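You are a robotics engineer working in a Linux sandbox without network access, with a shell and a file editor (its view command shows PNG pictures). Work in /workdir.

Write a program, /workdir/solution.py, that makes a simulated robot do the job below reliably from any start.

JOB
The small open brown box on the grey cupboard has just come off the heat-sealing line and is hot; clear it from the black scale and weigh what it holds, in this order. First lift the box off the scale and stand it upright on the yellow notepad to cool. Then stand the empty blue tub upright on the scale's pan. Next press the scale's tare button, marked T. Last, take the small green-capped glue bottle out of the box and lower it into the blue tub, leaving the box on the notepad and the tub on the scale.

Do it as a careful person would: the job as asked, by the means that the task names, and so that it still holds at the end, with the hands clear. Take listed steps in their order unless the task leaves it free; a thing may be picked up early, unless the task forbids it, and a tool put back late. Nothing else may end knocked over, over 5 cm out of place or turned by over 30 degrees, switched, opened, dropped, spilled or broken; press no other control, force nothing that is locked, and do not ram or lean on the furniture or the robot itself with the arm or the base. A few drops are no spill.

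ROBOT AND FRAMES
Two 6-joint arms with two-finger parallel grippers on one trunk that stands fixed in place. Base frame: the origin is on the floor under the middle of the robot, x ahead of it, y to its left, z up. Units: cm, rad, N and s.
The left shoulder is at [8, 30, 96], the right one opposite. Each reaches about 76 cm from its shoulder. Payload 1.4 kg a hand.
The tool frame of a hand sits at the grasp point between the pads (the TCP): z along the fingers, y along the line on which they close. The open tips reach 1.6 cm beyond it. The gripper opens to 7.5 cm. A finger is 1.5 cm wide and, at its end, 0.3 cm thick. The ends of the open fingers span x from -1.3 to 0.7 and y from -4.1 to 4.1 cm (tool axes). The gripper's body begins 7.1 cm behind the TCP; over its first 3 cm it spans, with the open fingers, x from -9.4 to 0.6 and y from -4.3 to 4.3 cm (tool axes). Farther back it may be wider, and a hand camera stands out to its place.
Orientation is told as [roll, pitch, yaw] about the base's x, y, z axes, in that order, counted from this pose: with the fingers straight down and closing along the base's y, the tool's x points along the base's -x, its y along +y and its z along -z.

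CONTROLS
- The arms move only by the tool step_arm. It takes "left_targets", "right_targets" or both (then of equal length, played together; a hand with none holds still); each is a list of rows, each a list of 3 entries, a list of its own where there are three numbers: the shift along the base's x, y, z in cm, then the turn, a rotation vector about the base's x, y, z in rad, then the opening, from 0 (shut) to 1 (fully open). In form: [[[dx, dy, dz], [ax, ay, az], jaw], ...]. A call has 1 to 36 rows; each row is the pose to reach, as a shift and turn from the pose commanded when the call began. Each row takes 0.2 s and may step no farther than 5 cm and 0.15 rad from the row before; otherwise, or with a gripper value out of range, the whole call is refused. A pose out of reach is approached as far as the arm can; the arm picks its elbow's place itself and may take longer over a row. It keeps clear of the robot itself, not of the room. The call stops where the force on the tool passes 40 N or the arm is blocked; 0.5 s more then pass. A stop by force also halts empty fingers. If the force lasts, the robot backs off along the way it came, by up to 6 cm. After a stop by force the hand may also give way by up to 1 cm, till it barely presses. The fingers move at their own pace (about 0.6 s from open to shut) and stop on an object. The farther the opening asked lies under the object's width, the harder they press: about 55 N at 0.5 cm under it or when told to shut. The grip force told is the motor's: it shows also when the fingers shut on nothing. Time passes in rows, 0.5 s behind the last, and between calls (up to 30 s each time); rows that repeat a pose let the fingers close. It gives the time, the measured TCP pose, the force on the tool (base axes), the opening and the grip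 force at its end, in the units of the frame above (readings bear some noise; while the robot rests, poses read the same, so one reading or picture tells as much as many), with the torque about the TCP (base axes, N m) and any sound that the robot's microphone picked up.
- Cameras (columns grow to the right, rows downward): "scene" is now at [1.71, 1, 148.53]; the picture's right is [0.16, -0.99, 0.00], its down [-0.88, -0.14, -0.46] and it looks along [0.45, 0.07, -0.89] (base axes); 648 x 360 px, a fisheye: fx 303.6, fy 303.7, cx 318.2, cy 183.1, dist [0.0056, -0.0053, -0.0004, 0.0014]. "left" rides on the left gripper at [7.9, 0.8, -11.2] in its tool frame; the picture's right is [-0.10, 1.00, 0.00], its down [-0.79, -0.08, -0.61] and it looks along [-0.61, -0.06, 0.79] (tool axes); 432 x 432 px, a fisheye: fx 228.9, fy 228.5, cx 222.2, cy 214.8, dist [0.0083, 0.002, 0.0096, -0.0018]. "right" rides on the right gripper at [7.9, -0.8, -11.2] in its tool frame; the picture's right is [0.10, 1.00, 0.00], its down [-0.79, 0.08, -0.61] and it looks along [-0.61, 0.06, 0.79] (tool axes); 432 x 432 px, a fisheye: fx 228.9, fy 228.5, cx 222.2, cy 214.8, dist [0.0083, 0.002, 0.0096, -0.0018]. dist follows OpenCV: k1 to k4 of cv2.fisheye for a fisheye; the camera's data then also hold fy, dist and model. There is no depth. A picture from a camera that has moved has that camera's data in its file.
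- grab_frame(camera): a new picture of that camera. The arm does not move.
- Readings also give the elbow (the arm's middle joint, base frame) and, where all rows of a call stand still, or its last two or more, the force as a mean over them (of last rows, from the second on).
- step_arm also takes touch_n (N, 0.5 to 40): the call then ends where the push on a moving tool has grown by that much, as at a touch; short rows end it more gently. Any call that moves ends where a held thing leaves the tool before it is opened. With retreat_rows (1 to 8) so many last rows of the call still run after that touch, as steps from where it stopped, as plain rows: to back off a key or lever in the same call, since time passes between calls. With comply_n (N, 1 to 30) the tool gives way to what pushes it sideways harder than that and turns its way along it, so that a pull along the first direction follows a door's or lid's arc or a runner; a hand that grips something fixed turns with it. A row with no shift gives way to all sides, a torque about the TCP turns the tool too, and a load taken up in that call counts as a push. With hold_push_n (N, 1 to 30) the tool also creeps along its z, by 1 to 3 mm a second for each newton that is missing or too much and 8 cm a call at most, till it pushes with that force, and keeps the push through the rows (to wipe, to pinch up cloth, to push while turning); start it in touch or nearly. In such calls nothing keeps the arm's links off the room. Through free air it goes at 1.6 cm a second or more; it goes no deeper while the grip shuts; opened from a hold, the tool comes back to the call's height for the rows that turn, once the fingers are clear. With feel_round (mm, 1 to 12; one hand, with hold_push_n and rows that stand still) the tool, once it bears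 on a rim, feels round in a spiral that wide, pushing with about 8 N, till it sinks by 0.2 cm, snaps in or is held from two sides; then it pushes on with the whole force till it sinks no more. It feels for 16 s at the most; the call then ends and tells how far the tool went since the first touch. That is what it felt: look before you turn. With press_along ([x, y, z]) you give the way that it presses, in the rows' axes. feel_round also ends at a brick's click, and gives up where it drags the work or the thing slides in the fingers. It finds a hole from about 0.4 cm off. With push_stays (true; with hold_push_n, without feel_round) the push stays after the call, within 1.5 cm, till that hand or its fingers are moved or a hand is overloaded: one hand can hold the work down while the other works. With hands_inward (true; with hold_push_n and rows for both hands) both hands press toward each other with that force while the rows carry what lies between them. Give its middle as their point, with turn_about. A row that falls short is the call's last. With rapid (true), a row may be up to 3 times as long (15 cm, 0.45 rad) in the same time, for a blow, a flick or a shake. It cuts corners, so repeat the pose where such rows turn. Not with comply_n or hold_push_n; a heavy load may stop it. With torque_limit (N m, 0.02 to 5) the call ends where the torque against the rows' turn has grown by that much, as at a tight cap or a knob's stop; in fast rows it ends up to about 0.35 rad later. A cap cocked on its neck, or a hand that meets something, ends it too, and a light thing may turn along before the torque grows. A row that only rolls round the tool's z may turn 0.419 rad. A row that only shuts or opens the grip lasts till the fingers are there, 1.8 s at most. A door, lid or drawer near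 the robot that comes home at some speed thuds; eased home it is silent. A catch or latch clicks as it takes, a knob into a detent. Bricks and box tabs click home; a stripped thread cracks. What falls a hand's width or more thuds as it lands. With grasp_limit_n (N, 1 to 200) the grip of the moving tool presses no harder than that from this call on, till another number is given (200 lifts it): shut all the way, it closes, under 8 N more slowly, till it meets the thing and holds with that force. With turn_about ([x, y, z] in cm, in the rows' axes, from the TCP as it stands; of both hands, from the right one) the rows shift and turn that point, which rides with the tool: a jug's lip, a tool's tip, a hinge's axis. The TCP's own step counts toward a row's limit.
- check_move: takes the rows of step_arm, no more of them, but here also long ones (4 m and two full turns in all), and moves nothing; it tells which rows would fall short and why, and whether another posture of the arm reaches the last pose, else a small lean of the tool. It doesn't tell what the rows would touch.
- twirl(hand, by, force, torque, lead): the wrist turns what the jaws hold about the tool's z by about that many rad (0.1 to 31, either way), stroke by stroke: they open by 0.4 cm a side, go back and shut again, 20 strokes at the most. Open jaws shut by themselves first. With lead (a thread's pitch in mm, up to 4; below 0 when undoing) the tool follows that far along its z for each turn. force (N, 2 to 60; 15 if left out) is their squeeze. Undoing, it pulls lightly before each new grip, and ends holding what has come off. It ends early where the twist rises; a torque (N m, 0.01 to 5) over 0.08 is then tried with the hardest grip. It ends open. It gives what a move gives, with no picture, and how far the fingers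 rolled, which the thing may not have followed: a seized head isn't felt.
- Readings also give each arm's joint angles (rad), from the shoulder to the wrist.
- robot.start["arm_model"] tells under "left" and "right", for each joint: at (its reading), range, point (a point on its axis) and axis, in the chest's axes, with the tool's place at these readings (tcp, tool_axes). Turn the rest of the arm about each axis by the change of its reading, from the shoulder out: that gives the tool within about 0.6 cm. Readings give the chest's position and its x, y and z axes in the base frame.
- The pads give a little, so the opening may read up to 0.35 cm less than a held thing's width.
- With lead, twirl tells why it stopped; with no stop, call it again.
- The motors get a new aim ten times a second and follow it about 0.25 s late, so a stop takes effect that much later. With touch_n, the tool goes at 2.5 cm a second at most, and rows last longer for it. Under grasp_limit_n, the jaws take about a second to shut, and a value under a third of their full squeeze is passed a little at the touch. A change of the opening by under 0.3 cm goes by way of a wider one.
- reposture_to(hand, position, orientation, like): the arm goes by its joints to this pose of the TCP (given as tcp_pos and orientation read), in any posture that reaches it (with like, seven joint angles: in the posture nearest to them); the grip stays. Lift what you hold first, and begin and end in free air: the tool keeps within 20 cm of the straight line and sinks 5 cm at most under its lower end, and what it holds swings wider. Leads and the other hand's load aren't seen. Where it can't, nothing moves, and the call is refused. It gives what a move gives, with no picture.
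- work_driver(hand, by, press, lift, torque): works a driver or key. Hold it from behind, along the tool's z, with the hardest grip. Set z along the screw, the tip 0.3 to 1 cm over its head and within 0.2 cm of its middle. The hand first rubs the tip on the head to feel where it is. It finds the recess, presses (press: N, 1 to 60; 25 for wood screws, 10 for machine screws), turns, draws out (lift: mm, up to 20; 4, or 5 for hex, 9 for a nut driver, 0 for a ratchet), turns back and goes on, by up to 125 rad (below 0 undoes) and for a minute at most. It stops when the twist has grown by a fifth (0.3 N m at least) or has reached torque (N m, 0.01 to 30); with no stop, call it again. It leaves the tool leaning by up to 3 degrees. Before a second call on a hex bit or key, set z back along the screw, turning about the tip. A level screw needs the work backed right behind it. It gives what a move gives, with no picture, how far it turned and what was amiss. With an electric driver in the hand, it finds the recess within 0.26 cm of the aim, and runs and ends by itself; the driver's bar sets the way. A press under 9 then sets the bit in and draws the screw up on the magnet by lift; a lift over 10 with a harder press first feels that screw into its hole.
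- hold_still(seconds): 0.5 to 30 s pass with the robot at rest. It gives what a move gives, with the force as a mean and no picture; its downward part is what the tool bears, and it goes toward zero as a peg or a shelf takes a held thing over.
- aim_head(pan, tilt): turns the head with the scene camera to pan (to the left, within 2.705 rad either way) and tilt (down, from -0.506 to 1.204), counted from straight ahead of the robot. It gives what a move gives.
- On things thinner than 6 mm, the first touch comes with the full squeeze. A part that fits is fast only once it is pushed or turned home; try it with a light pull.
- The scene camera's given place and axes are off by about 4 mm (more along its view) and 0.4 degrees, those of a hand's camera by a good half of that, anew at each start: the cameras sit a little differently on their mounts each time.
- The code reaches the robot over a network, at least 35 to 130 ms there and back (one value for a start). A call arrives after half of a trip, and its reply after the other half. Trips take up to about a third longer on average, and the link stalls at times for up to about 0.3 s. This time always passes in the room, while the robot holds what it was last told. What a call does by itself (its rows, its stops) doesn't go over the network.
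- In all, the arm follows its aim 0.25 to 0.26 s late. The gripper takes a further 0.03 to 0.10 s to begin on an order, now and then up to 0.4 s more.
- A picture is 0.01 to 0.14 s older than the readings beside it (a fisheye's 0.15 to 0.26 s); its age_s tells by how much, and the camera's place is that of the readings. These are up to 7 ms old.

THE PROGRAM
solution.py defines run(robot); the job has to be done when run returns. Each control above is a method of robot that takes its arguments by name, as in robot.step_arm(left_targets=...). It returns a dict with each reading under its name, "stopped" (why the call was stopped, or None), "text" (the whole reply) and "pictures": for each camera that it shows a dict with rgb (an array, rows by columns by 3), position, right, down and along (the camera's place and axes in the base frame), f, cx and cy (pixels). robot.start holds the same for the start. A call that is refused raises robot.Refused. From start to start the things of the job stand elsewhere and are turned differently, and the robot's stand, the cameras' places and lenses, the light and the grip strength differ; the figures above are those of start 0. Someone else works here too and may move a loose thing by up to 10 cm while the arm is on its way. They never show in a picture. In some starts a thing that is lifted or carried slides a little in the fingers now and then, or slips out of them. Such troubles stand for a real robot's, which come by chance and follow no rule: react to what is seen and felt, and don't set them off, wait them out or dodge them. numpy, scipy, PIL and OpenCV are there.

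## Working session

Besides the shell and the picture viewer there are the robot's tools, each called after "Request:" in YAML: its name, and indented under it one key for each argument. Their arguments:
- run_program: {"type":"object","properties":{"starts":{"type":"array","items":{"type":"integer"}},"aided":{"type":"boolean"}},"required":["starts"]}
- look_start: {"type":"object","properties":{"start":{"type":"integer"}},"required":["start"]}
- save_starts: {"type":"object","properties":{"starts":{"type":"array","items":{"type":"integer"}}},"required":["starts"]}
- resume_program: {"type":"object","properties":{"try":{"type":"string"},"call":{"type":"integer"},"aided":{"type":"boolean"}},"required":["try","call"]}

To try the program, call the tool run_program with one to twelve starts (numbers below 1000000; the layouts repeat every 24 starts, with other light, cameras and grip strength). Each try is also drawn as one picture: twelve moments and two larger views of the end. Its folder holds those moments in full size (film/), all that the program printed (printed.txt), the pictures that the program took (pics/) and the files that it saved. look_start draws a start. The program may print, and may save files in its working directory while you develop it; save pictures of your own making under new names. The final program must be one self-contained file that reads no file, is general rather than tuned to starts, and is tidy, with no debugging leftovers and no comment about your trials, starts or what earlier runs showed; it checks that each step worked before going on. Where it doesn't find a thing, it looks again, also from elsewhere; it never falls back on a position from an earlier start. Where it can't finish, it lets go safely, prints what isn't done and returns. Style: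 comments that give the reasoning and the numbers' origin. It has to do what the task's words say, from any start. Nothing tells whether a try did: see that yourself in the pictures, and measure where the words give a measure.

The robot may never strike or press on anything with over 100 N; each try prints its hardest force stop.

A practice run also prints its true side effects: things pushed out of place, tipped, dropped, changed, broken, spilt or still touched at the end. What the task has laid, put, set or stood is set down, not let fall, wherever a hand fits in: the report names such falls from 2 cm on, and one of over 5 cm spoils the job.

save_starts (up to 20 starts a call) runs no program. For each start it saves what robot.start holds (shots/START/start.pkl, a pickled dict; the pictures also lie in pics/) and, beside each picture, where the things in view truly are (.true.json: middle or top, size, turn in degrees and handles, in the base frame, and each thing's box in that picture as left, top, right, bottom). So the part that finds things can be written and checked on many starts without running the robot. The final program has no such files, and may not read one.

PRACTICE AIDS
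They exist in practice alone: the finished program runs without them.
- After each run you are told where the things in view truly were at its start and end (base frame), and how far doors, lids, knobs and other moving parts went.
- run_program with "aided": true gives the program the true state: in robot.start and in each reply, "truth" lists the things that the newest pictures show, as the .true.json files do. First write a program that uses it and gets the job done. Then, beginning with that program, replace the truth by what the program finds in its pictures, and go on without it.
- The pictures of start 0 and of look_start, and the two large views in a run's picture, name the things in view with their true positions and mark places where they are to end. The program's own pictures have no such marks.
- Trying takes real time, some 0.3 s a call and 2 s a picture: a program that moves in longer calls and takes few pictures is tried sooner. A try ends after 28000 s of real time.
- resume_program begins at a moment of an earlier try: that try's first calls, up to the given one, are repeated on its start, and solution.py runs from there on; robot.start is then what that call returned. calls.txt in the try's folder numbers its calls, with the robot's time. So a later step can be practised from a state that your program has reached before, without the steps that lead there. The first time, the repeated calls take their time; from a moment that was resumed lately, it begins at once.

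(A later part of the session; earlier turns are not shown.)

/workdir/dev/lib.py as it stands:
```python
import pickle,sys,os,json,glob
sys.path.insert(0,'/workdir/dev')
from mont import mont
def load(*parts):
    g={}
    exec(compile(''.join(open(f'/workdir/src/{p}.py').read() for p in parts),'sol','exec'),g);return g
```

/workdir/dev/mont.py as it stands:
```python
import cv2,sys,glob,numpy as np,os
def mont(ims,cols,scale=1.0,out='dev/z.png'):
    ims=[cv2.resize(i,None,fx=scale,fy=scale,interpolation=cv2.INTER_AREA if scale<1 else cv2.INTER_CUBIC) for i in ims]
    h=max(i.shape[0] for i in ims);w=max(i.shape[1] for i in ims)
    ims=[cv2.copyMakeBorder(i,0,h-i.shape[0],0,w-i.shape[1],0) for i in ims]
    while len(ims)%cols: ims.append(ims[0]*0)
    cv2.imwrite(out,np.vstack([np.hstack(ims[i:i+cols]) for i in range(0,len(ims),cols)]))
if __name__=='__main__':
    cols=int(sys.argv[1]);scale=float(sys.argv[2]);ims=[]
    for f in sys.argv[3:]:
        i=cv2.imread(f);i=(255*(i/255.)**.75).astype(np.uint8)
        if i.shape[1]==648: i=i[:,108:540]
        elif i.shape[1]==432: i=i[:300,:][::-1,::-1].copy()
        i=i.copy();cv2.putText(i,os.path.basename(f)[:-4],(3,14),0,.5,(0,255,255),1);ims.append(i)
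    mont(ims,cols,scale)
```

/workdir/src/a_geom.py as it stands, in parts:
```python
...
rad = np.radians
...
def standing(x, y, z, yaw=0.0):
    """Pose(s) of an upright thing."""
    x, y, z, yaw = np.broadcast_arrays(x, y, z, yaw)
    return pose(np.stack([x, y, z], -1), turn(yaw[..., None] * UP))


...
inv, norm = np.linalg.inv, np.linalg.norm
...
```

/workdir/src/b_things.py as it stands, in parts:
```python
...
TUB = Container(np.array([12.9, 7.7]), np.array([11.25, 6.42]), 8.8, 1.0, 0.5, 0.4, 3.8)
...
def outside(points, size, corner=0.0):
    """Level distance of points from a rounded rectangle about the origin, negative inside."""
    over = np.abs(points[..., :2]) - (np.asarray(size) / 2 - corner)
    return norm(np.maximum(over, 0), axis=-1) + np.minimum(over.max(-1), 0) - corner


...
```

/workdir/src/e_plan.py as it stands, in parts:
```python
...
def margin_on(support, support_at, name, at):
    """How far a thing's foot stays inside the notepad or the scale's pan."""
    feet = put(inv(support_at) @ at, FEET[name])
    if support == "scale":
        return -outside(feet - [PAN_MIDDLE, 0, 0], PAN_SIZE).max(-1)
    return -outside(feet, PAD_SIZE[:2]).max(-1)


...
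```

```bash
cd /workdir/runs && python3 - <<'E'
from PIL import Image,ImageDraw
import glob
d='024_start511/pics/'
print(sorted(x[len(d):] for x in glob.glob(d+'1[0-2]*.png')))
fs=sorted(glob.glob(d+'*_left.png'));fs=[f for f in fs if 96<=int(f[len(d):len(d)+3])<=124]
im=Image.new('RGB',(432*3,432+4*150))
for i,f in enumerate(fs[-3:]):
    q=Image.open(f).convert('RGB');ImageDraw.Draw(q).text((5,5),f[len(d):],fill='white');im.paste(q,(432*i,0))
for i,r in enumerate(sorted(glob.glob('024_start*'))):
    f=sorted(glob.glob(r+'/pics/*_scene.png'))[-1];q=Image.open(f).convert('RGB').crop((150,100,582,250));ImageDraw.Draw(q).text((5,5),r[4:],fill='white');im.paste(q,(432*(i%3),432+150*(i//3)))
im.save('../dev/z.png')
E
```

```text
['103_scene.png', '104_left.png', '114_scene.png', '115_left.png', '121_scene.png', '122_left.png', '128_scene.png', '129_left.png']
```

View /workdir/dev/z.png

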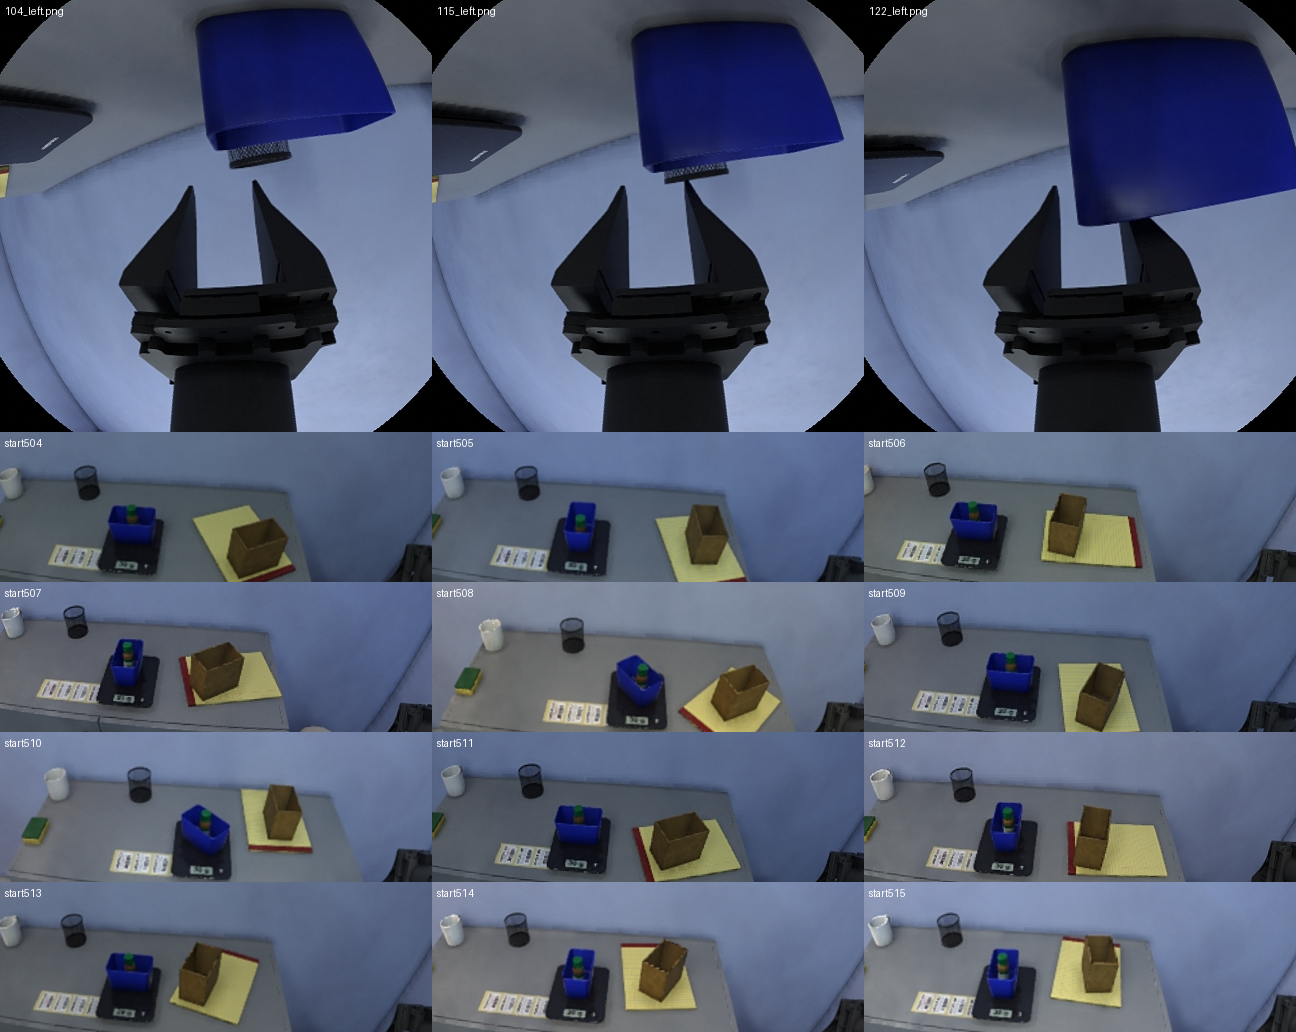

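Request:
run_program:
  starts: [516,517,518,519,520,521,522,523,524,525,526,527]

```text
start 516: the program ran to its end; ended at 343 s after 227 calls; force stops 0; side effects: none; picture: runs/025_start516/film.png
truly, at the start (base frame, cm): small open box middle [64.8, 17.3, 89.9], turned 0.0 degrees; notepad middle [65.8, -18.6, 82.4], turned 2.0 degrees; blue tub middle [72.9, 43.4, 86.4], turned 110.0 degrees; kitchen scale pan top [64.8, 17.3, 83.8], turned -90.0 degrees; kitchen scale tare button middle [54.4, 11.8, 83.9], slid to -0.0 (shut 0.0, open 0.2); glue bottle middle [64.8, 17.3, 89.4], turned 0.0 degrees; label backing sheet middle [57.0, 31.0, 82.0], turned 0.0 degrees; shipping label middle [57.0, 28.3, 82.0], turned 0.0 degrees; shipping label middle [57.0, 33.7, 82.0], turned 0.0 degrees; crossed-out label middle [57.0, 39.1, 82.0], turned 0.0 degrees; kitchen scale middle [63.0, 17.3, 82.9], turned -90.0 degrees; lid middle [64.8, 17.3, 94.0], turned 0.0 degrees; left grey cupboard door middle [47.7, 47.3, 65.0], turned to 0.0 degrees (shut 0.0, open 108.0); right grey cupboard door middle [47.7, -7.3, 65.0], turned to 0.0 degrees (shut 0.0, open 108.0)
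truly, at the end (base frame, cm): small open box middle [63.9, -12.2, 88.9], turned -38.0 degrees; notepad middle [65.8, -18.6, 82.4], turned 2.0 degrees; blue tub middle [65.2, 16.9, 88.2], turned 91.0 degrees; kitchen scale pan top [64.8, 17.3, 83.8], turned -90.0 degrees; kitchen scale tare button middle [54.4, 11.8, 83.9], slid to -0.0 (shut 0.0, open 0.2); glue bottle middle [65.8, 16.9, 89.5], turned -10.0 degrees; blue tray top [65.2, 16.9, 84.2], turned 91.0 degrees; crossed-out label middle [57.0, 39.1, 82.0], turned 0.0 degrees; shipping label middle [57.0, 33.7, 82.0], turned 0.0 degrees; label backing sheet middle [57.0, 31.0, 82.0], turned 0.0 degrees; shipping label middle [57.0, 28.3, 82.0], turned 0.0 degrees; lid middle [65.8, 16.8, 94.1], turned -10.0 degrees; left grey cupboard door middle [47.7, 47.3, 65.0], turned to 0.0 degrees (shut 0.0, open 108.0); kitchen scale middle [63.0, 17.3, 82.9], turned -90.0 degrees
truly, parts that move: kitchen scale tare button slides from 0 (shut) to 2 (open) mm: -0 at the start, -0 to 2 on the way, -0 at the end; left grey cupboard door turns from 0 (shut) to 108 (open) degrees: 0 at the start, 0 to 0 on the way, 0 at the end; right grey cupboard door turns from 0 (shut) to 108 (open) degrees: 0 at the start, 0 to 0 on the way, 0 at the end
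Done: the box is on the notepad, and the bottle is in the tub on the tared scale.

start 517: the program ran to its end; ended at 337 s after 227 calls; force stops 0; side effects: none; picture: runs/025_start517/film.png
truly, at the start (base frame, cm): small open box middle [64.8, 10.7, 89.9], turned 0.0 degrees; notepad middle [75.5, -17.5, 82.4], turned -13.0 degrees; blue tub middle [75.2, 32.6, 86.4], turned 96.0 degrees; kitchen scale pan top [64.8, 10.7, 83.8], turned -90.0 degrees; kitchen scale tare button middle [54.4, 5.2, 83.9], slid to -0.0 (shut 0.0, open 0.2); glue bottle middle [64.8, 10.7, 89.4], turned 0.0 degrees; blue tray top [75.2, 32.6, 82.4], turned 96.0 degrees; shipping label middle [57.0, 28.7, 82.0], turned 0.0 degrees; crossed-out label middle [57.0, 34.1, 82.1], turned 0.0 degrees; label backing sheet middle [57.0, 26.0, 82.0], turned 0.0 degrees; shipping label middle [57.0, 23.3, 82.0], turned 0.0 degrees; left grey cupboard door middle [47.7, 42.3, 65.0], turned to 0.0 degrees (shut 0.0, open 108.0); right grey cupboard door middle [47.7, -12.3, 65.0], turned to 0.0 degrees (shut 0.0, open 108.0); kitchen scale middle [63.0, 10.7, 82.9], turned -90.0 degrees; lid middle [64.8, 10.7, 94.0], turned 0.0 degrees; sponge middle [64.5, 65.8, 83.6]
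truly, at the end (base frame, cm): small open box middle [74.8, -23.3, 88.9], turned -2.0 degrees; notepad middle [75.5, -17.5, 82.4], turned -13.0 degrees; blue tub middle [65.1, 10.4, 88.2], turned 50.0 degrees; kitchen scale pan top [64.8, 10.7, 83.8], turned -90.0 degrees; kitchen scale tare button middle [54.4, 5.2, 83.9], slid to -0.0 (shut 0.0, open 0.2); glue bottle middle [63.3, 8.3, 89.5], turned 29.0 degrees; blue tray top [65.1, 10.4, 84.2], turned 50.0 degrees; crossed-out label middle [57.0, 34.1, 82.1], turned 0.0 degrees; shipping label middle [57.0, 28.7, 82.0], turned 0.0 degrees; label backing sheet middle [57.0, 26.0, 82.0], turned 0.0 degrees; shipping label middle [57.0, 23.3, 82.0], turned 0.0 degrees; left grey cupboard door middle [47.7, 42.3, 65.0], turned to 0.0 degrees (shut 0.0, open 108.0); sponge middle [64.5, 65.8, 83.6]
truly, parts that move: kitchen scale tare button slides from 0 (shut) to 2 (open) mm: -0 at the start, -0 to 2 on the way, -0 at the end; left grey cupboard door turns from 0 (shut) to 108 (open) degrees: 0 at the start, 0 to 0 on the way, 0 at the end; right grey cupboard door turns from 0 (shut) to 108 (open) degrees: 0 at the start, 0 to 0 on the way, 0 at the end
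Done: the box is on the notepad, and the bottle is in the tub on the tared scale.

start 518: the program ran to its end; ended at 356 s after 225 calls; force stops 0; side effects: none; picture: runs/025_start518/film.png
truly, at the start (base frame, cm): small open box middle [64.8, 17.5, 89.9], turned 0.0 degrees; notepad middle [64.8, -7.9, 82.4], turned 108.0 degrees; blue tub middle [73.8, 45.7, 86.4], turned -123.0 degrees; kitchen scale pan top [64.8, 17.5, 83.8], turned -90.0 degrees; kitchen scale tare button middle [54.4, 12.0, 83.9], slid to -0.0 (shut 0.0, open 0.2); glue bottle middle [64.8, 17.5, 89.4], turned 0.0 degrees; label backing sheet middle [57.0, 31.0, 82.0], turned 0.0 degrees; shipping label middle [57.0, 28.3, 82.0], turned 0.0 degrees; shipping label middle [57.0, 33.7, 82.0], turned 0.0 degrees; crossed-out label middle [57.0, 39.1, 82.0], turned 0.0 degrees; kitchen scale middle [63.0, 17.5, 82.9], turned -90.0 degrees; lid middle [64.8, 17.5, 94.0], turned 0.0 degrees; left grey cupboard door middle [47.7, 47.3, 65.0], turned to 0.0 degrees (shut 0.0, open 108.0); right grey cupboard door middle [47.7, -7.3, 65.0], turned to 0.0 degrees (shut 0.0, open 108.0)
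truly, at the end (base frame, cm): small open box middle [59.2, -10.1, 88.9], turned -52.0 degrees; notepad middle [64.8, -7.9, 82.4], turned 108.0 degrees; blue tub middle [65.4, 17.2, 88.2], turned 180.0 degrees; kitchen scale pan top [64.8, 17.5, 83.8], turned -90.0 degrees; kitchen scale tare button middle [54.4, 12.0, 83.9], slid to -0.0 (shut 0.0, open 0.2); glue bottle middle [65.4, 17.2, 89.5], turned -10.0 degrees; blue tray top [65.4, 17.2, 84.2], turned 180.0 degrees; crossed-out label middle [57.0, 39.1, 82.0], turned 0.0 degrees; shipping label middle [57.0, 33.7, 82.0], turned 0.0 degrees; label backing sheet middle [57.0, 31.0, 82.0], turned 0.0 degrees; shipping label middle [57.0, 28.3, 82.0], turned 0.0 degrees; lid middle [65.4, 17.2, 94.1], turned -10.0 degrees; left grey cupboard door middle [47.7, 47.3, 65.0], turned to 0.0 degrees (shut 0.0, open 108.0)
truly, parts that move: kitchen scale tare button slides from 0 (shut) to 2 (open) mm: -0 at the start, -0 to 2 on the way, -0 at the end; left grey cupboard door turns from 0 (shut) to 108 (open) degrees: 0 at the start, 0 to 0 on the way, 0 at the end; right grey cupboard door turns from 0 (shut) to 108 (open) degrees: 0 at the start, 0 to 0 on the way, 0 at the end
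Done: the box is on the notepad, and the bottle is in the tub on the tared scale.

start 519: the program ran to its end; ended at 346 s after 235 calls; force stops 0; side effects: none; picture: runs/025_start519/film.png
truly, at the start (base frame, cm): small open box middle [64.8, -2.0, 89.9], turned 0.0 degrees; notepad middle [68.7, -35.7, 82.4], turned 86.0 degrees; blue tub middle [73.9, 31.2, 86.4], turned -70.0 degrees; kitchen scale pan top [64.8, -2.0, 83.8], turned -90.0 degrees; kitchen scale tare button middle [54.4, -7.5, 83.9], slid to -0.0 (shut 0.0, open 0.2); glue bottle middle [64.8, -2.0, 89.4], turned 0.0 degrees; blue tray top [73.9, 31.2, 82.4], turned -70.0 degrees; crossed-out label middle [57.0, 19.1, 82.0], turned 0.0 degrees; right grey cupboard door middle [47.7, -27.3, 65.0], turned to 0.0 degrees (shut 0.0, open 108.0); shipping label middle [57.0, 13.7, 82.0], turned 0.0 degrees; left grey cupboard door middle [47.7, 27.3, 65.0], turned to 0.0 degrees (shut 0.0, open 108.0); label backing sheet middle [57.0, 11.0, 82.0], turned 0.0 degrees; shipping label middle [57.0, 8.3, 82.0], turned 0.0 degrees; shipping label middle [57.0, 2.9, 82.0], turned 0.0 degrees; sponge middle [64.5, 50.8, 83.6]; kitchen scale middle [63.0, -2.0, 82.9], turned -90.0 degrees
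truly, at the end (base frame, cm): small open box middle [68.7, -35.8, 88.9], turned -13.0 degrees; notepad middle [68.7, -35.7, 82.4], turned 86.0 degrees; blue tub middle [65.6, -2.2, 88.2], turned -91.0 degrees; kitchen scale pan top [64.8, -2.0, 83.8], turned -90.0 degrees; kitchen scale tare button middle [54.4, -7.5, 83.9], slid to -0.0 (shut 0.0, open 0.2); glue bottle middle [66.1, -3.5, 89.5], turned 28.0 degrees; blue tray top [65.6, -2.2, 84.2], turned -91.0 degrees; sponge middle [64.5, 50.8, 83.6]; crossed-out label middle [57.0, 19.1, 82.0], turned 0.0 degrees
truly, parts that move: kitchen scale tare button slides from 0 (shut) to 2 (open) mm: -0 at the start, -0 to 2 on the way, -0 at the end; right grey cupboard door turns from 0 (shut) to 108 (open) degrees: 0 at the start, 0 to 0 on the way, 0 at the end; left grey cupboard door turns from 0 (shut) to 108 (open) degrees: 0 at the start, 0 to 0 on the way, 0 at the end
Setback: The tub is not where it was.
Done: the box is on the notepad, and the bottle is in the tub on the tared scale.

start 520: the program ran to its end; ended at 317 s after 220 calls; force stops 0; side effects: none; picture: runs/025_start520/film.png
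truly, at the start (base frame, cm): small open box middle [64.8, -1.1, 89.9], turned 0.0 degrees; notepad middle [62.0, -24.6, 82.4], turned 101.0 degrees; blue tub middle [74.5, 28.6, 86.4], turned 100.0 degrees; kitchen scale pan top [64.8, -1.1, 83.8], turned -90.0 degrees; kitchen scale tare button middle [54.4, -6.6, 83.9], slid to -0.0 (shut 0.0, open 0.2); glue bottle middle [64.8, -1.1, 89.4], turned 0.0 degrees; blue tray top [74.5, 28.6, 82.4], turned 100.0 degrees; crossed-out label middle [57.0, 19.1, 82.0], turned 0.0 degrees; shipping label middle [57.0, 13.7, 82.0], turned 0.0 degrees; right grey cupboard door middle [47.7, -27.3, 65.0], turned to 0.0 degrees (shut 0.0, open 108.0); left grey cupboard door middle [47.7, 27.3, 65.0], turned to 0.0 degrees (shut 0.0, open 108.0); label backing sheet middle [57.0, 11.0, 82.0], turned 0.0 degrees; shipping label middle [57.0, 8.3, 82.0], turned 0.0 degrees; sponge middle [64.5, 50.8, 83.6]; kitchen scale middle [63.0, -1.1, 82.9], turned -90.0 degrees; lid middle [64.8, -1.1, 94.0], turned 0.0 degrees
truly, at the end (base frame, cm): small open box middle [62.2, -24.5, 88.9], turned 2.0 degrees; notepad middle [62.0, -24.6, 82.4], turned 101.0 degrees; blue tub middle [65.8, -1.4, 88.2], turned 92.0 degrees; kitchen scale pan top [64.8, -1.1, 83.8], turned -90.0 degrees; kitchen scale tare button middle [54.4, -6.6, 83.9], slid to -0.0 (shut 0.0, open 0.2); glue bottle middle [65.9, -2.6, 89.5], turned 32.0 degrees; blue tray top [65.8, -1.4, 84.2], turned 92.0 degrees; sponge middle [64.5, 50.8, 83.6]; crossed-out label middle [57.0, 19.1, 82.0], turned 0.0 degrees; shipping label middle [57.0, 13.7, 82.0], turned 0.0 degrees
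truly, parts that move: kitchen scale tare button slides from 0 (shut) to 2 (open) mm: -0 at the start, -0 to 2 on the way, -0 at the end; right grey cupboard door turns from 0 (shut) to 108 (open) degrees: 0 at the start, 0 to 0 on the way, 0 at the end; left grey cupboard door turns from 0 (shut) to 108 (open) degrees: 0 at the start, 0 to 0 on the way, 0 at the end
Done: the box is on the notepad, and the bottle is in the tub on the tared scale.

start 521: the program ran to its end; ended at 416 s after 270 calls; force stops 0; side effects: none; picture: runs/025_start521/film.png
truly, at the start (base frame, cm): small open box middle [64.8, 13.6, 89.9], turned 0.0 degrees; notepad middle [71.5, -21.9, 82.4], turned -1.0 degrees; blue tub middle [68.3, 37.0, 86.4], turned -133.0 degrees; kitchen scale pan top [64.8, 13.6, 83.8], turned -90.0 degrees; kitchen scale tare button middle [54.4, 8.1, 83.9], slid to -0.0 (shut 0.0, open 0.2); glue bottle middle [64.8, 13.6, 89.4], turned 0.0 degrees; blue tray top [68.3, 37.0, 82.4], turned -133.0 degrees; shipping label middle [57.0, 28.7, 82.0], turned 0.0 degrees; label backing sheet middle [57.0, 26.0, 82.0], turned 0.0 degrees; crossed-out label middle [57.0, 34.1, 82.0], turned 0.0 degrees; shipping label middle [57.0, 23.3, 82.0], turned 0.0 degrees; left grey cupboard door middle [47.7, 42.3, 65.0], turned to 0.0 degrees (shut 0.0, open 108.0); kitchen scale middle [63.0, 13.6, 82.9], turned -90.0 degrees; lid middle [64.8, 13.6, 94.0], turned 0.0 degrees; right grey cupboard door middle [47.7, -12.3, 65.0], turned to 0.0 degrees (shut 0.0, open 108.0); sponge middle [64.5, 65.8, 83.6]
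truly, at the end (base frame, cm): small open box middle [72.0, -21.7, 88.9], turned -3.0 degrees; notepad middle [71.5, -21.9, 82.4], turned -1.0 degrees; blue tub middle [65.9, 13.1, 88.2], turned 179.0 degrees; kitchen scale pan top [64.8, 13.6, 83.8], turned -90.0 degrees; kitchen scale tare button middle [54.4, 8.1, 83.9], slid to -0.0 (shut 0.0, open 0.2); glue bottle middle [66.5, 13.2, 89.5], turned 41.0 degrees; blue tray top [65.9, 13.1, 84.2], turned 179.0 degrees; crossed-out label middle [57.0, 34.1, 82.0], turned 0.0 degrees; shipping label middle [57.0, 28.7, 82.0], turned 0.0 degrees; label backing sheet middle [57.0, 26.0, 82.0], turned 0.0 degrees; shipping label middle [57.0, 23.3, 82.0], turned 0.0 degrees; sponge middle [64.5, 65.8, 83.6]; left grey cupboard door middle [47.7, 42.3, 65.0], turned to 0.0 degrees (shut 0.0, open 108.0); lid middle [66.5, 13.2, 94.1], turned 41.0 degrees
truly, parts that move: kitchen scale tare button slides from 0 (shut) to 2 (open) mm: -0 at the start, -0 to 2 on the way, -0 at the end; left grey cupboard door turns from 0 (shut) to 108 (open) degrees: 0 at the start, 0 to 0 on the way, 0 at the end; right grey cupboard door turns from 0 (shut) to 108 (open) degrees: 0 at the start, 0 to 0 on the way, 0 at the end
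Done: the box is on the notepad, and the bottle is in the tub on the tared scale.

start 522: the program ran to its end; ended at 411 s after 276 calls; force stops 0; side effects: none; picture: runs/025_start522/film.png
truly, at the start (base frame, cm): small open box middle [64.8, 12.1, 89.9], turned 0.0 degrees; notepad middle [76.0, -16.8, 82.4], turned 66.0 degrees; blue tub middle [66.0, 32.9, 86.4], turned 96.0 degrees; kitchen scale pan top [64.8, 12.1, 83.8], turned -90.0 degrees; kitchen scale tare button middle [54.4, 6.6, 83.9], slid to -0.0 (shut 0.0, open 0.2); glue bottle middle [64.8, 12.1, 89.4], turned 0.0 degrees; blue tray top [66.0, 32.9, 82.4], turned 96.0 degrees; shipping label middle [57.0, 28.7, 82.0], turned 0.0 degrees; label backing sheet middle [57.0, 26.0, 82.0], turned 0.0 degrees; crossed-out label middle [57.0, 34.1, 82.0], turned 0.0 degrees; shipping label middle [57.0, 23.3, 82.0], turned 0.0 degrees; left grey cupboard door middle [47.7, 42.3, 65.0], turned to 0.0 degrees (shut 0.0, open 108.0); kitchen scale middle [63.0, 12.1, 82.9], turned -90.0 degrees; right grey cupboard door middle [47.7, -12.3, 65.0], turned to 0.0 degrees (shut 0.0, open 108.0); lid middle [64.8, 12.1, 94.0], turned 0.0 degrees; sponge middle [64.5, 65.8, 83.6]
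truly, at the end (base frame, cm): small open box middle [72.7, -14.9, 88.9], turned 6.0 degrees; notepad middle [76.0, -16.8, 82.4], turned 66.0 degrees; blue tub middle [65.6, 11.9, 88.2], turned 51.0 degrees; kitchen scale pan top [64.8, 12.1, 83.8], turned -90.0 degrees; kitchen scale tare button middle [54.4, 6.6, 83.9], slid to -0.0 (shut 0.0, open 0.2); glue bottle middle [64.0, 9.8, 89.5], turned 31.0 degrees; blue tray top [65.6, 11.9, 84.2], turned 51.0 degrees; crossed-out label middle [57.0, 34.1, 82.0], turned 0.0 degrees; shipping label middle [57.0, 28.7, 82.0], turned 0.0 degrees; label backing sheet middle [57.0, 26.0, 82.0], turned 0.0 degrees; shipping label middle [57.0, 23.3, 82.0], turned 0.0 degrees; shipping label middle [57.0, 17.9, 82.0], turned 0.0 degrees; left grey cupboard door middle [47.7, 42.3, 65.0], turned to 0.0 degrees (shut 0.0, open 108.0); sponge middle [64.5, 65.8, 83.6]
truly, parts that move: kitchen scale tare button slides from 0 (shut) to 2 (open) mm: -0 at the start, -0 to 2 on the way, -0 at the end; left grey cupboard door turns from 0 (shut) to 108 (open) degrees: 0 at the start, 0 to 0 on the way, 0 at the end; right grey cupboard door turns from 0 (shut) to 108 (open) degrees: 0 at the start, 0 to 0 on the way, 0 at the end
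Done: the box is on the notepad, and the bottle is in the tub on the tared scale.

start 523: the program ran to its end; ended at 328 s after 228 calls; force stops 0; side effects: none; picture: runs/025_start523/film.png
truly, at the start (base frame, cm): small open box middle [64.8, 16.9, 89.9], turned 0.0 degrees; notepad middle [58.6, -17.7, 82.4], turned -169.0 degrees; blue tub middle [73.4, 36.1, 86.4], turned 3.0 degrees; kitchen scale pan top [64.8, 16.9, 83.8], turned -90.0 degrees; kitchen scale tare button middle [54.4, 11.4, 83.9], slid to -0.0 (shut 0.0, open 0.2); glue bottle middle [64.8, 16.9, 89.4], turned 0.0 degrees; label backing sheet middle [57.0, 31.0, 82.0], turned 0.0 degrees; shipping label middle [57.0, 28.3, 82.0], turned 0.0 degrees; shipping label middle [57.0, 33.7, 82.0], turned 0.0 degrees; shipping label middle [57.0, 22.9, 82.0], turned 0.0 degrees; crossed-out label middle [57.0, 39.1, 82.1], turned 0.0 degrees; kitchen scale middle [63.0, 16.9, 82.9], turned -90.0 degrees; lid middle [64.8, 16.9, 94.0], turned 0.0 degrees; left grey cupboard door middle [47.7, 47.3, 65.0], turned to 0.0 degrees (shut 0.0, open 108.0); right grey cupboard door middle [47.7, -7.3, 65.0], turned to 0.0 degrees (shut 0.0, open 108.0)
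truly, at the end (base frame, cm): small open box middle [56.5, -13.4, 88.9], turned -49.0 degrees; notepad middle [58.6, -17.7, 82.4], turned -169.0 degrees; blue tub middle [65.2, 17.2, 88.2], turned 2.0 degrees; kitchen scale pan top [64.8, 16.9, 83.8], turned -90.0 degrees; kitchen scale tare button middle [54.4, 11.4, 83.9], slid to -0.0 (shut 0.0, open 0.2); glue bottle middle [64.9, 17.0, 89.5], turned -8.0 degrees; blue tray top [65.2, 17.2, 84.2], turned 2.0 degrees; crossed-out label middle [57.0, 39.1, 82.0], turned 0.0 degrees; shipping label middle [57.0, 33.7, 82.0], turned 0.0 degrees; label backing sheet middle [57.0, 31.0, 82.0], turned 0.0 degrees; shipping label middle [57.0, 28.3, 82.0], turned 0.0 degrees; lid middle [64.9, 17.0, 94.1], turned -8.0 degrees; left grey cupboard door middle [47.7, 47.3, 65.0], turned to 0.0 degrees (shut 0.0, open 108.0)
truly, parts that move: kitchen scale tare button slides from 0 (shut) to 2 (open) mm: -0 at the start, -0 to 2 on the way, -0 at the end; left grey cupboard door turns from 0 (shut) to 108 (open) degrees: 0 at the start, 0 to 0 on the way, 0 at the end; right grey cupboard door turns from 0 (shut) to 108 (open) degrees: 0 at the start, 0 to 0 on the way, 0 at the end
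Done: the box is on the notepad, and the bottle is in the tub on the tared scale.

start 524: the program ran to its end; ended at 417 s after 273 calls; force stops 0; side effects: none; picture: runs/025_start524/film.png
truly, at the start (base frame, cm): small open box middle [64.8, 12.8, 89.9], turned 0.0 degrees; notepad middle [68.8, -13.6, 82.4], turned -82.0 degrees; blue tub middle [71.8, 35.4, 86.4], turned 119.0 degrees; kitchen scale pan top [64.8, 12.8, 83.8], turned -90.0 degrees; kitchen scale tare button middle [54.4, 7.3, 83.9], slid to -0.0 (shut 0.0, open 0.2); glue bottle middle [64.8, 12.8, 89.4], turned 0.0 degrees; blue tray top [71.8, 35.4, 82.4], turned 119.0 degrees; shipping label middle [57.0, 28.7, 82.0], turned 0.0 degrees; crossed-out label middle [57.0, 34.1, 82.0], turned 0.0 degrees; label backing sheet middle [57.0, 26.0, 82.0], turned 0.0 degrees; shipping label middle [57.0, 23.3, 82.0], turned 0.0 degrees; left grey cupboard door middle [47.7, 42.3, 65.0], turned to 0.0 degrees (shut 0.0, open 108.0); kitchen scale middle [63.0, 12.8, 82.9], turned -90.0 degrees; right grey cupboard door middle [47.7, -12.3, 65.0], turned to 0.0 degrees (shut 0.0, open 108.0); lid middle [64.8, 12.8, 94.0], turned 0.0 degrees; sponge middle [64.5, 65.8, 83.6]
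truly, at the end (base frame, cm): small open box middle [64.6, -12.5, 88.9], turned -13.0 degrees; notepad middle [68.8, -13.6, 82.4], turned -82.0 degrees; blue tub middle [65.8, 12.4, 88.2], turned 80.0 degrees; kitchen scale pan top [64.8, 12.8, 83.8], turned -90.0 degrees; kitchen scale tare button middle [54.4, 7.3, 83.9], slid to -0.0 (shut 0.0, open 0.2); glue bottle middle [65.7, 9.9, 89.5], turned 30.0 degrees; blue tray top [65.8, 12.4, 84.2], turned 80.0 degrees; crossed-out label middle [57.0, 34.1, 82.0], turned 0.0 degrees; shipping label middle [57.0, 28.7, 82.0], turned 0.0 degrees; label backing sheet middle [57.0, 26.0, 82.0], turned 0.0 degrees; shipping label middle [57.0, 23.3, 82.0], turned 0.0 degrees; left grey cupboard door middle [47.7, 42.3, 65.0], turned to 0.0 degrees (shut 0.0, open 108.0); sponge middle [64.5, 65.8, 83.6]
truly, parts that move: kitchen scale tare button slides from 0 (shut) to 2 (open) mm: -0 at the start, -0 to 2 on the way, -0 at the end; left grey cupboard door turns from 0 (shut) to 108 (open) degrees: 0 at the start, 0 to 0 on the way, 0 at the end; right grey cupboard door turns from 0 (shut) to 108 (open) degrees: 0 at the start, 0 to 0 on the way, 0 at the end
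The tub has sunk to the fingertips; it is put back for a new grip.
Done: the box is on the notepad, and the bottle is in the tub on the tared scale.

start 525: the program ran to its end; ended at 427 s after 285 calls; force stops 0; side effects: none; picture: runs/025_start525/film.png
truly, at the start (base frame, cm): small open box middle [64.8, 15.9, 89.9], turned 0.0 degrees; notepad middle [75.4, -6.7, 82.4], turned 94.0 degrees; blue tub middle [74.3, 36.9, 86.4], turned 44.0 degrees; kitchen scale pan top [64.8, 15.9, 83.8], turned -90.0 degrees; kitchen scale tare button middle [54.4, 10.4, 83.9], slid to -0.0 (shut 0.0, open 0.2); glue bottle middle [64.8, 15.9, 89.4], turned 0.0 degrees; shipping label middle [57.0, 28.3, 82.0], turned 0.0 degrees; label backing sheet middle [57.0, 31.0, 82.0], turned 0.0 degrees; shipping label middle [57.0, 33.7, 82.0], turned 0.0 degrees; shipping label middle [57.0, 22.9, 82.0], turned 0.0 degrees; crossed-out label middle [57.0, 39.1, 82.1], turned 0.0 degrees; kitchen scale middle [63.0, 15.9, 82.9], turned -90.0 degrees; lid middle [64.8, 15.9, 94.0], turned 0.0 degrees; left grey cupboard door middle [47.7, 47.3, 65.0], turned to 0.0 degrees (shut 0.0, open 108.0); right grey cupboard door middle [47.7, -7.3, 65.0], turned to 0.0 degrees (shut 0.0, open 108.0)
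truly, at the end (base frame, cm): small open box middle [67.9, -6.0, 88.9], turned -66.0 degrees; notepad middle [75.4, -6.7, 82.4], turned 94.0 degrees; blue tub middle [65.3, 15.6, 88.2], turned -1.0 degrees; kitchen scale pan top [64.8, 15.9, 83.8], turned -90.0 degrees; kitchen scale tare button middle [54.4, 10.4, 83.9], slid to -0.0 (shut 0.0, open 0.2); glue bottle middle [65.8, 15.4, 89.5], turned -41.0 degrees; blue tray top [65.3, 15.6, 84.2], turned -1.0 degrees; crossed-out label middle [57.0, 39.1, 82.0], turned 0.0 degrees; shipping label middle [57.0, 33.7, 82.0], turned 0.0 degrees; label backing sheet middle [57.0, 31.0, 82.0], turned 0.0 degrees; shipping label middle [57.0, 28.3, 82.0], turned 0.0 degrees; left grey cupboard door middle [47.7, 47.3, 65.0], turned to 0.0 degrees (shut 0.0, open 108.0); lid middle [65.8, 15.4, 94.1], turned -41.0 degrees
truly, parts that move: kitchen scale tare button slides from 0 (shut) to 2 (open) mm: -0 at the start, -0 to 2 on the way, -0 at the end; left grey cupboard door turns from 0 (shut) to 108 (open) degrees: 0 at the start, 0 to 0 on the way, 0 at the end; right grey cupboard door turns from 0 (shut) to 108 (open) degrees: 0 at the start, 0 to 0 on the way, 0 at the end
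Done: the box is on the notepad, and the bottle is in the tub on the tared scale.

start 526: the program ran to its end; ended at 327 s after 222 calls; force stops 0; side effects: none; picture: runs/025_start526/film.png
truly, at the start (base frame, cm): small open box middle [64.8, 3.7, 89.9], turned 0.0 degrees; notepad middle [72.4, -31.0, 82.4], turned -152.0 degrees; blue tub middle [73.4, 38.4, 86.4], turned -116.0 degrees; kitchen scale pan top [64.8, 3.7, 83.8], turned -90.0 degrees; kitchen scale tare button middle [54.4, -1.8, 83.9], slid to -0.0 (shut 0.0, open 0.2); glue bottle middle [64.8, 3.7, 89.4], turned 0.0 degrees; blue tray top [73.4, 38.4, 82.4], turned -116.0 degrees; crossed-out label middle [57.0, 29.1, 82.1], turned 0.0 degrees; shipping label middle [57.0, 23.7, 82.1], turned 0.0 degrees; label backing sheet middle [57.0, 21.0, 82.0], turned 0.0 degrees; shipping label middle [57.0, 18.3, 82.1], turned 0.0 degrees; shipping label middle [57.0, 12.9, 82.1], turned 0.0 degrees; left grey cupboard door middle [47.7, 37.3, 65.0], turned to 0.0 degrees (shut 0.0, open 108.0); right grey cupboard door middle [47.7, -17.3, 65.0], turned to 0.0 degrees (shut 0.0, open 108.0); kitchen scale middle [63.0, 3.7, 82.9], turned -90.0 degrees; lid middle [64.8, 3.7, 94.0], turned 0.0 degrees
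truly, at the end (base frame, cm): small open box middle [71.9, -29.1, 88.9], turned 7.0 degrees; notepad middle [72.4, -31.0, 82.4], turned -153.0 degrees; blue tub middle [65.4, 3.6, 88.2], turned -131.0 degrees; kitchen scale pan top [64.8, 3.7, 83.8], turned -90.0 degrees; kitchen scale tare button middle [54.4, -1.8, 83.9], slid to -0.0 (shut 0.0, open 0.2); glue bottle middle [65.0, 2.9, 89.5], turned 29.0 degrees; blue tray top [65.4, 3.6, 84.2], turned -131.0 degrees; crossed-out label middle [57.0, 29.1, 82.1], turned 0.0 degrees; shipping label middle [57.0, 23.7, 82.1], turned 0.0 degrees; label backing sheet middle [57.0, 21.0, 82.0], turned 0.0 degrees; sponge middle [64.5, 60.8, 83.6]; shipping label middle [57.0, 18.3, 82.1], turned 0.0 degrees; left grey cupboard door middle [47.7, 37.3, 65.0], turned to 0.0 degrees (shut 0.0, open 108.0)
truly, parts that move: kitchen scale tare button slides from 0 (shut) to 2 (open) mm: -0 at the start, -0 to 2 on the way, -0 at the end; left grey cupboard door turns from 0 (shut) to 108 (open) degrees: 0 at the start, 0 to 0 on the way, 0 at the end; right grey cupboard door turns from 0 (shut) to 108 (open) degrees: 0 at the start, 0 to 0 on the way, 0 at the end
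Done: the box is on the notepad, and the bottle is in the tub on the tared scale.

start 527: the program ran to its end; ended at 406 s after 275 calls; force stops 0; side effects: none; picture: runs/025_start527/film.png
truly, at the start (base frame, cm): small open box middle [64.8, 16.3, 89.9], turned 0.0 degrees; notepad middle [65.8, -21.1, 82.4], turned 129.0 degrees; blue tub middle [68.3, 40.2, 86.4], turned 134.0 degrees; kitchen scale pan top [64.8, 16.3, 83.8], turned -90.0 degrees; kitchen scale tare button middle [54.4, 10.8, 83.9], slid to -0.0 (shut 0.0, open 0.2); glue bottle middle [64.8, 16.3, 89.4], turned 0.0 degrees; label backing sheet middle [57.0, 31.0, 82.0], turned 0.0 degrees; shipping label middle [57.0, 28.3, 82.0], turned 0.0 degrees; shipping label middle [57.0, 33.7, 82.0], turned 0.0 degrees; shipping label middle [57.0, 22.9, 82.0], turned 0.0 degrees; crossed-out label middle [57.0, 39.1, 82.1], turned 0.0 degrees; kitchen scale middle [63.0, 16.3, 82.9], turned -90.0 degrees; lid middle [64.8, 16.3, 94.0], turned 0.0 degrees; left grey cupboard door middle [47.7, 47.3, 65.0], turned to 0.0 degrees (shut 0.0, open 108.0); right grey cupboard door middle [47.7, -7.3, 65.0], turned to 0.0 degrees (shut 0.0, open 108.0)
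truly, at the end (base frame, cm): small open box middle [66.1, -21.3, 88.9], turned 10.0 degrees; notepad middle [65.8, -21.1, 82.4], turned 129.0 degrees; blue tub middle [65.2, 16.4, 88.2], turned -179.0 degrees; kitchen scale pan top [64.8, 16.3, 83.8], turned -90.0 degrees; kitchen scale tare button middle [54.4, 10.8, 83.9], slid to -0.0 (shut 0.0, open 0.2); glue bottle middle [61.5, 15.6, 89.5], turned 41.0 degrees; blue tray top [65.2, 16.4, 84.2], turned -179.0 degrees; crossed-out label middle [57.0, 39.1, 82.0], turned 0.0 degrees; shipping label middle [57.0, 33.7, 82.0], turned 0.0 degrees; label backing sheet middle [57.0, 31.0, 82.0], turned 0.0 degrees; shipping label middle [57.0, 28.3, 82.0], turned 0.0 degrees; lid middle [61.6, 15.6, 94.1], turned 41.0 degrees; left grey cupboard door middle [47.7, 47.3, 65.0], turned to 0.0 degrees (shut 0.0, open 108.0)
truly, parts that move: kitchen scale tare button slides from 0 (shut) to 2 (open) mm: -0 at the start, -0 to 2 on the way, -0 at the end; left grey cupboard door turns from 0 (shut) to 108 (open) degrees: 0 at the start, 0 to 0 on the way, 0 at the end; right grey cupboard door turns from 0 (shut) to 108 (open) degrees: 0 at the start, 0 to 0 on the way, 0 at the end
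Done: the box is on the notepad, and the bottle is in the tub on the tared scale.
```

```bash
cd /workdir/dev && export OMP_NUM_THREADS=1 && cat > ends.py <<'E'
"""ends.py < rows: start box(x y yaw) pad(x y yaw) tub(x y yaw) pan(x y) bottle(x y)"""
from lib import *
globals().update(load('a_geom','b_things','c_vision','d_arm','e_plan'))
for l in sys.stdin:
    s,*v=map(float,l.split());box,pad,tub=(standing(*v[k:k+2],0,rad(v[k+2]+90*(k==3))) for k in(0,3,6));sc=standing(v[9]-1.8,v[10],0,0)
    print('%d pad %.1f pan %.1f tub %.1f'%(s,margin_on('pad',pad,'box',box),margin_on('scale',sc,'tub',tub),-outside((inv(tub)@standing(*v[11:13],0))[:3,3],TUB.foot)-1.6),end=' | ')
E
python3 ends.py <<'E'
504 59.4 -17.4 -66 66.7 -15 114 65.5 17.7 90 64.8 18 66 17.8
505 65.3 -25.4 3 65.1 -25.2 103 65.4 11.3 -180 64.8 11.5 62.4 10.9
506 66.5 -3.4 -12 68.1 -11.5 179 65.3 23.9 -91 64.8 23.8 65.8 23.9
507 68.5 -7.6 -57 73.2 -12.7 12 69.9 18.9 0 69.8 18.6 70.5 18.8
508 62.4 -34.2 -66 62.4 -34.3 44 64.9 -3.9 38 64.8 -4.1 64.1 -4.7
509 58 -12.3 -25 62.9 -12.6 96 65.2 13.2 -91 64.8 13.4 65.7 13.1
510 75.1 -28.2 0 79 -28.1 91 65.2 -3.5 48 64.8 -3.3 65.6 -3.5
511 61.2 -15.7 -66 64.3 -19.5 13 64.9 13 -90 64.8 12.6 65.3 13.1
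512 63.2 -10.7 -10 65.5 -19 1 65.6 14.1 -179 64.8 14.1 65.6 13.7
513 67 -2.4 -19 71.8 -8.6 -109 65.8 18.2 89 64.8 18.3 65.8 18.1
514 69 -11.9 -32 74.1 -10.6 -84 65.5 12.6 179 64.8 12.7 64.4 12.8
515 71.9 -12.7 5 76.5 -10.8 -96 65.4 15.1 2 64.8 14.7 65.6 15.3
516 63.9 -12.2 -38 65.8 -18.6 2 65.2 16.9 91 64.8 17.3 65.8 16.9
517 74.8 -23.3 -2 75.5 -17.5 -13 65.1 10.4 50 64.8 10.7 63.3 8.3
518 59.2 -10.1 -52 64.8 -7.9 108 65.4 17.2 180 64.8 17.5 65.4 17.2
519 68.7 -35.8 -13 68.7 -35.7 86 65.6 -2.2 -91 64.8 -2 66.1 -3.5
520 62.2 -24.5 2 62 -24.6 101 65.8 -1.4 92 64.8 -1.1 65.9 -2.6
521 72 -21.7 -3 71.5 -21.9 -1 65.9 13.1 179 64.8 13.6 66.5 13.2
522 72.7 -14.9 6 76 -16.8 66 65.6 11.9 51 64.8 12.1 64 9.8
523 56.5 -13.4 -49 58.6 -17.7 -169 65.2 17.2 2 64.8 16.9 64.9 17
524 64.6 -12.5 -13 68.8 -13.6 -82 65.8 12.4 80 64.8 12.8 65.7 9.9
525 67.9 -6 -66 75.4 -6.7 94 65.3 15.6 -1 64.8 15.9 65.8 15.4
526 71.9 -29.1 7 72.4 -31 -153 65.4 3.6 -131 64.8 3.7 65 2.9
527 66.1 -21.3 10 65.8 -21.1 129 65.2 16.4 -179 64.8 16.3 61.5 15.6
E
cat > endpic.py <<'E'
import sys,glob
from PIL import Image,ImageDraw
im=Image.new('RGB',(432*3,4*170))
for i,r in enumerate(sorted(glob.glob('/workdir/runs/%s_start*'%sys.argv[1]))):
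    f=sorted(glob.glob(r+'/pics/*_scene.png'))[-1];q=Image.open(f).convert('RGB').crop((150,100,582,270));ImageDraw.Draw(q).text((5,5),r[-8:],fill='white');im.paste(q,(432*(i%3),170*(i//3)))
im.save('/workdir/dev/z.png')
E
python3 endpic.py 025
```

```text
504 pad 3.1 pan 1.4 tub 1.1 | 505 pad 5.1 pan 0.8 tub 1.0 | 506 pad 1.5 pan 1.5 tub 1.1 | 507 pad 0.8 pan 1.3 tub 1.5 | 508 pad 4.4 pan 0.5 tub 1.5 | 509 pad 2.3 pan 1.4 tub 1.1 | 510 pad 4.4 pan 0.5 tub 1.3 | 511 pad 3.1 pan 1.3 tub 1.2 | 512 pad 1.2 pan 0.5 tub 1.2 | 513 pad 1.8 pan 1.5 tub 1.6 | 514 pad 2.0 pan 0.6 tub 1.4 | 515 pad 2.9 pan 0.7 tub 1.4 | 516 pad 1.1 pan 1.2 tub 1.0 | 517 pad 2.7 pan 0.6 tub 1.3 | 518 pad 2.6 pan 0.8 tub 1.6 | 519 pad 5.3 pan 1.4 tub 1.1 | 520 pad 5.4 pan 1.3 tub 1.6 | 521 pad 3.4 pan 0.2 tub 1.5 | 522 pad 3.3 pan 0.2 tub 1.4 | 523 pad 2.5 pan 0.9 tub 1.4 | 524 pad 2.7 pan 0.8 tub 1.3 | 525 pad 1.3 pan 0.8 tub 1.4 | 526 pad 2.6 pan 0.3 tub 1.5 | 527 pad 3.4 pan 0.9 tub 0.3 | 
```

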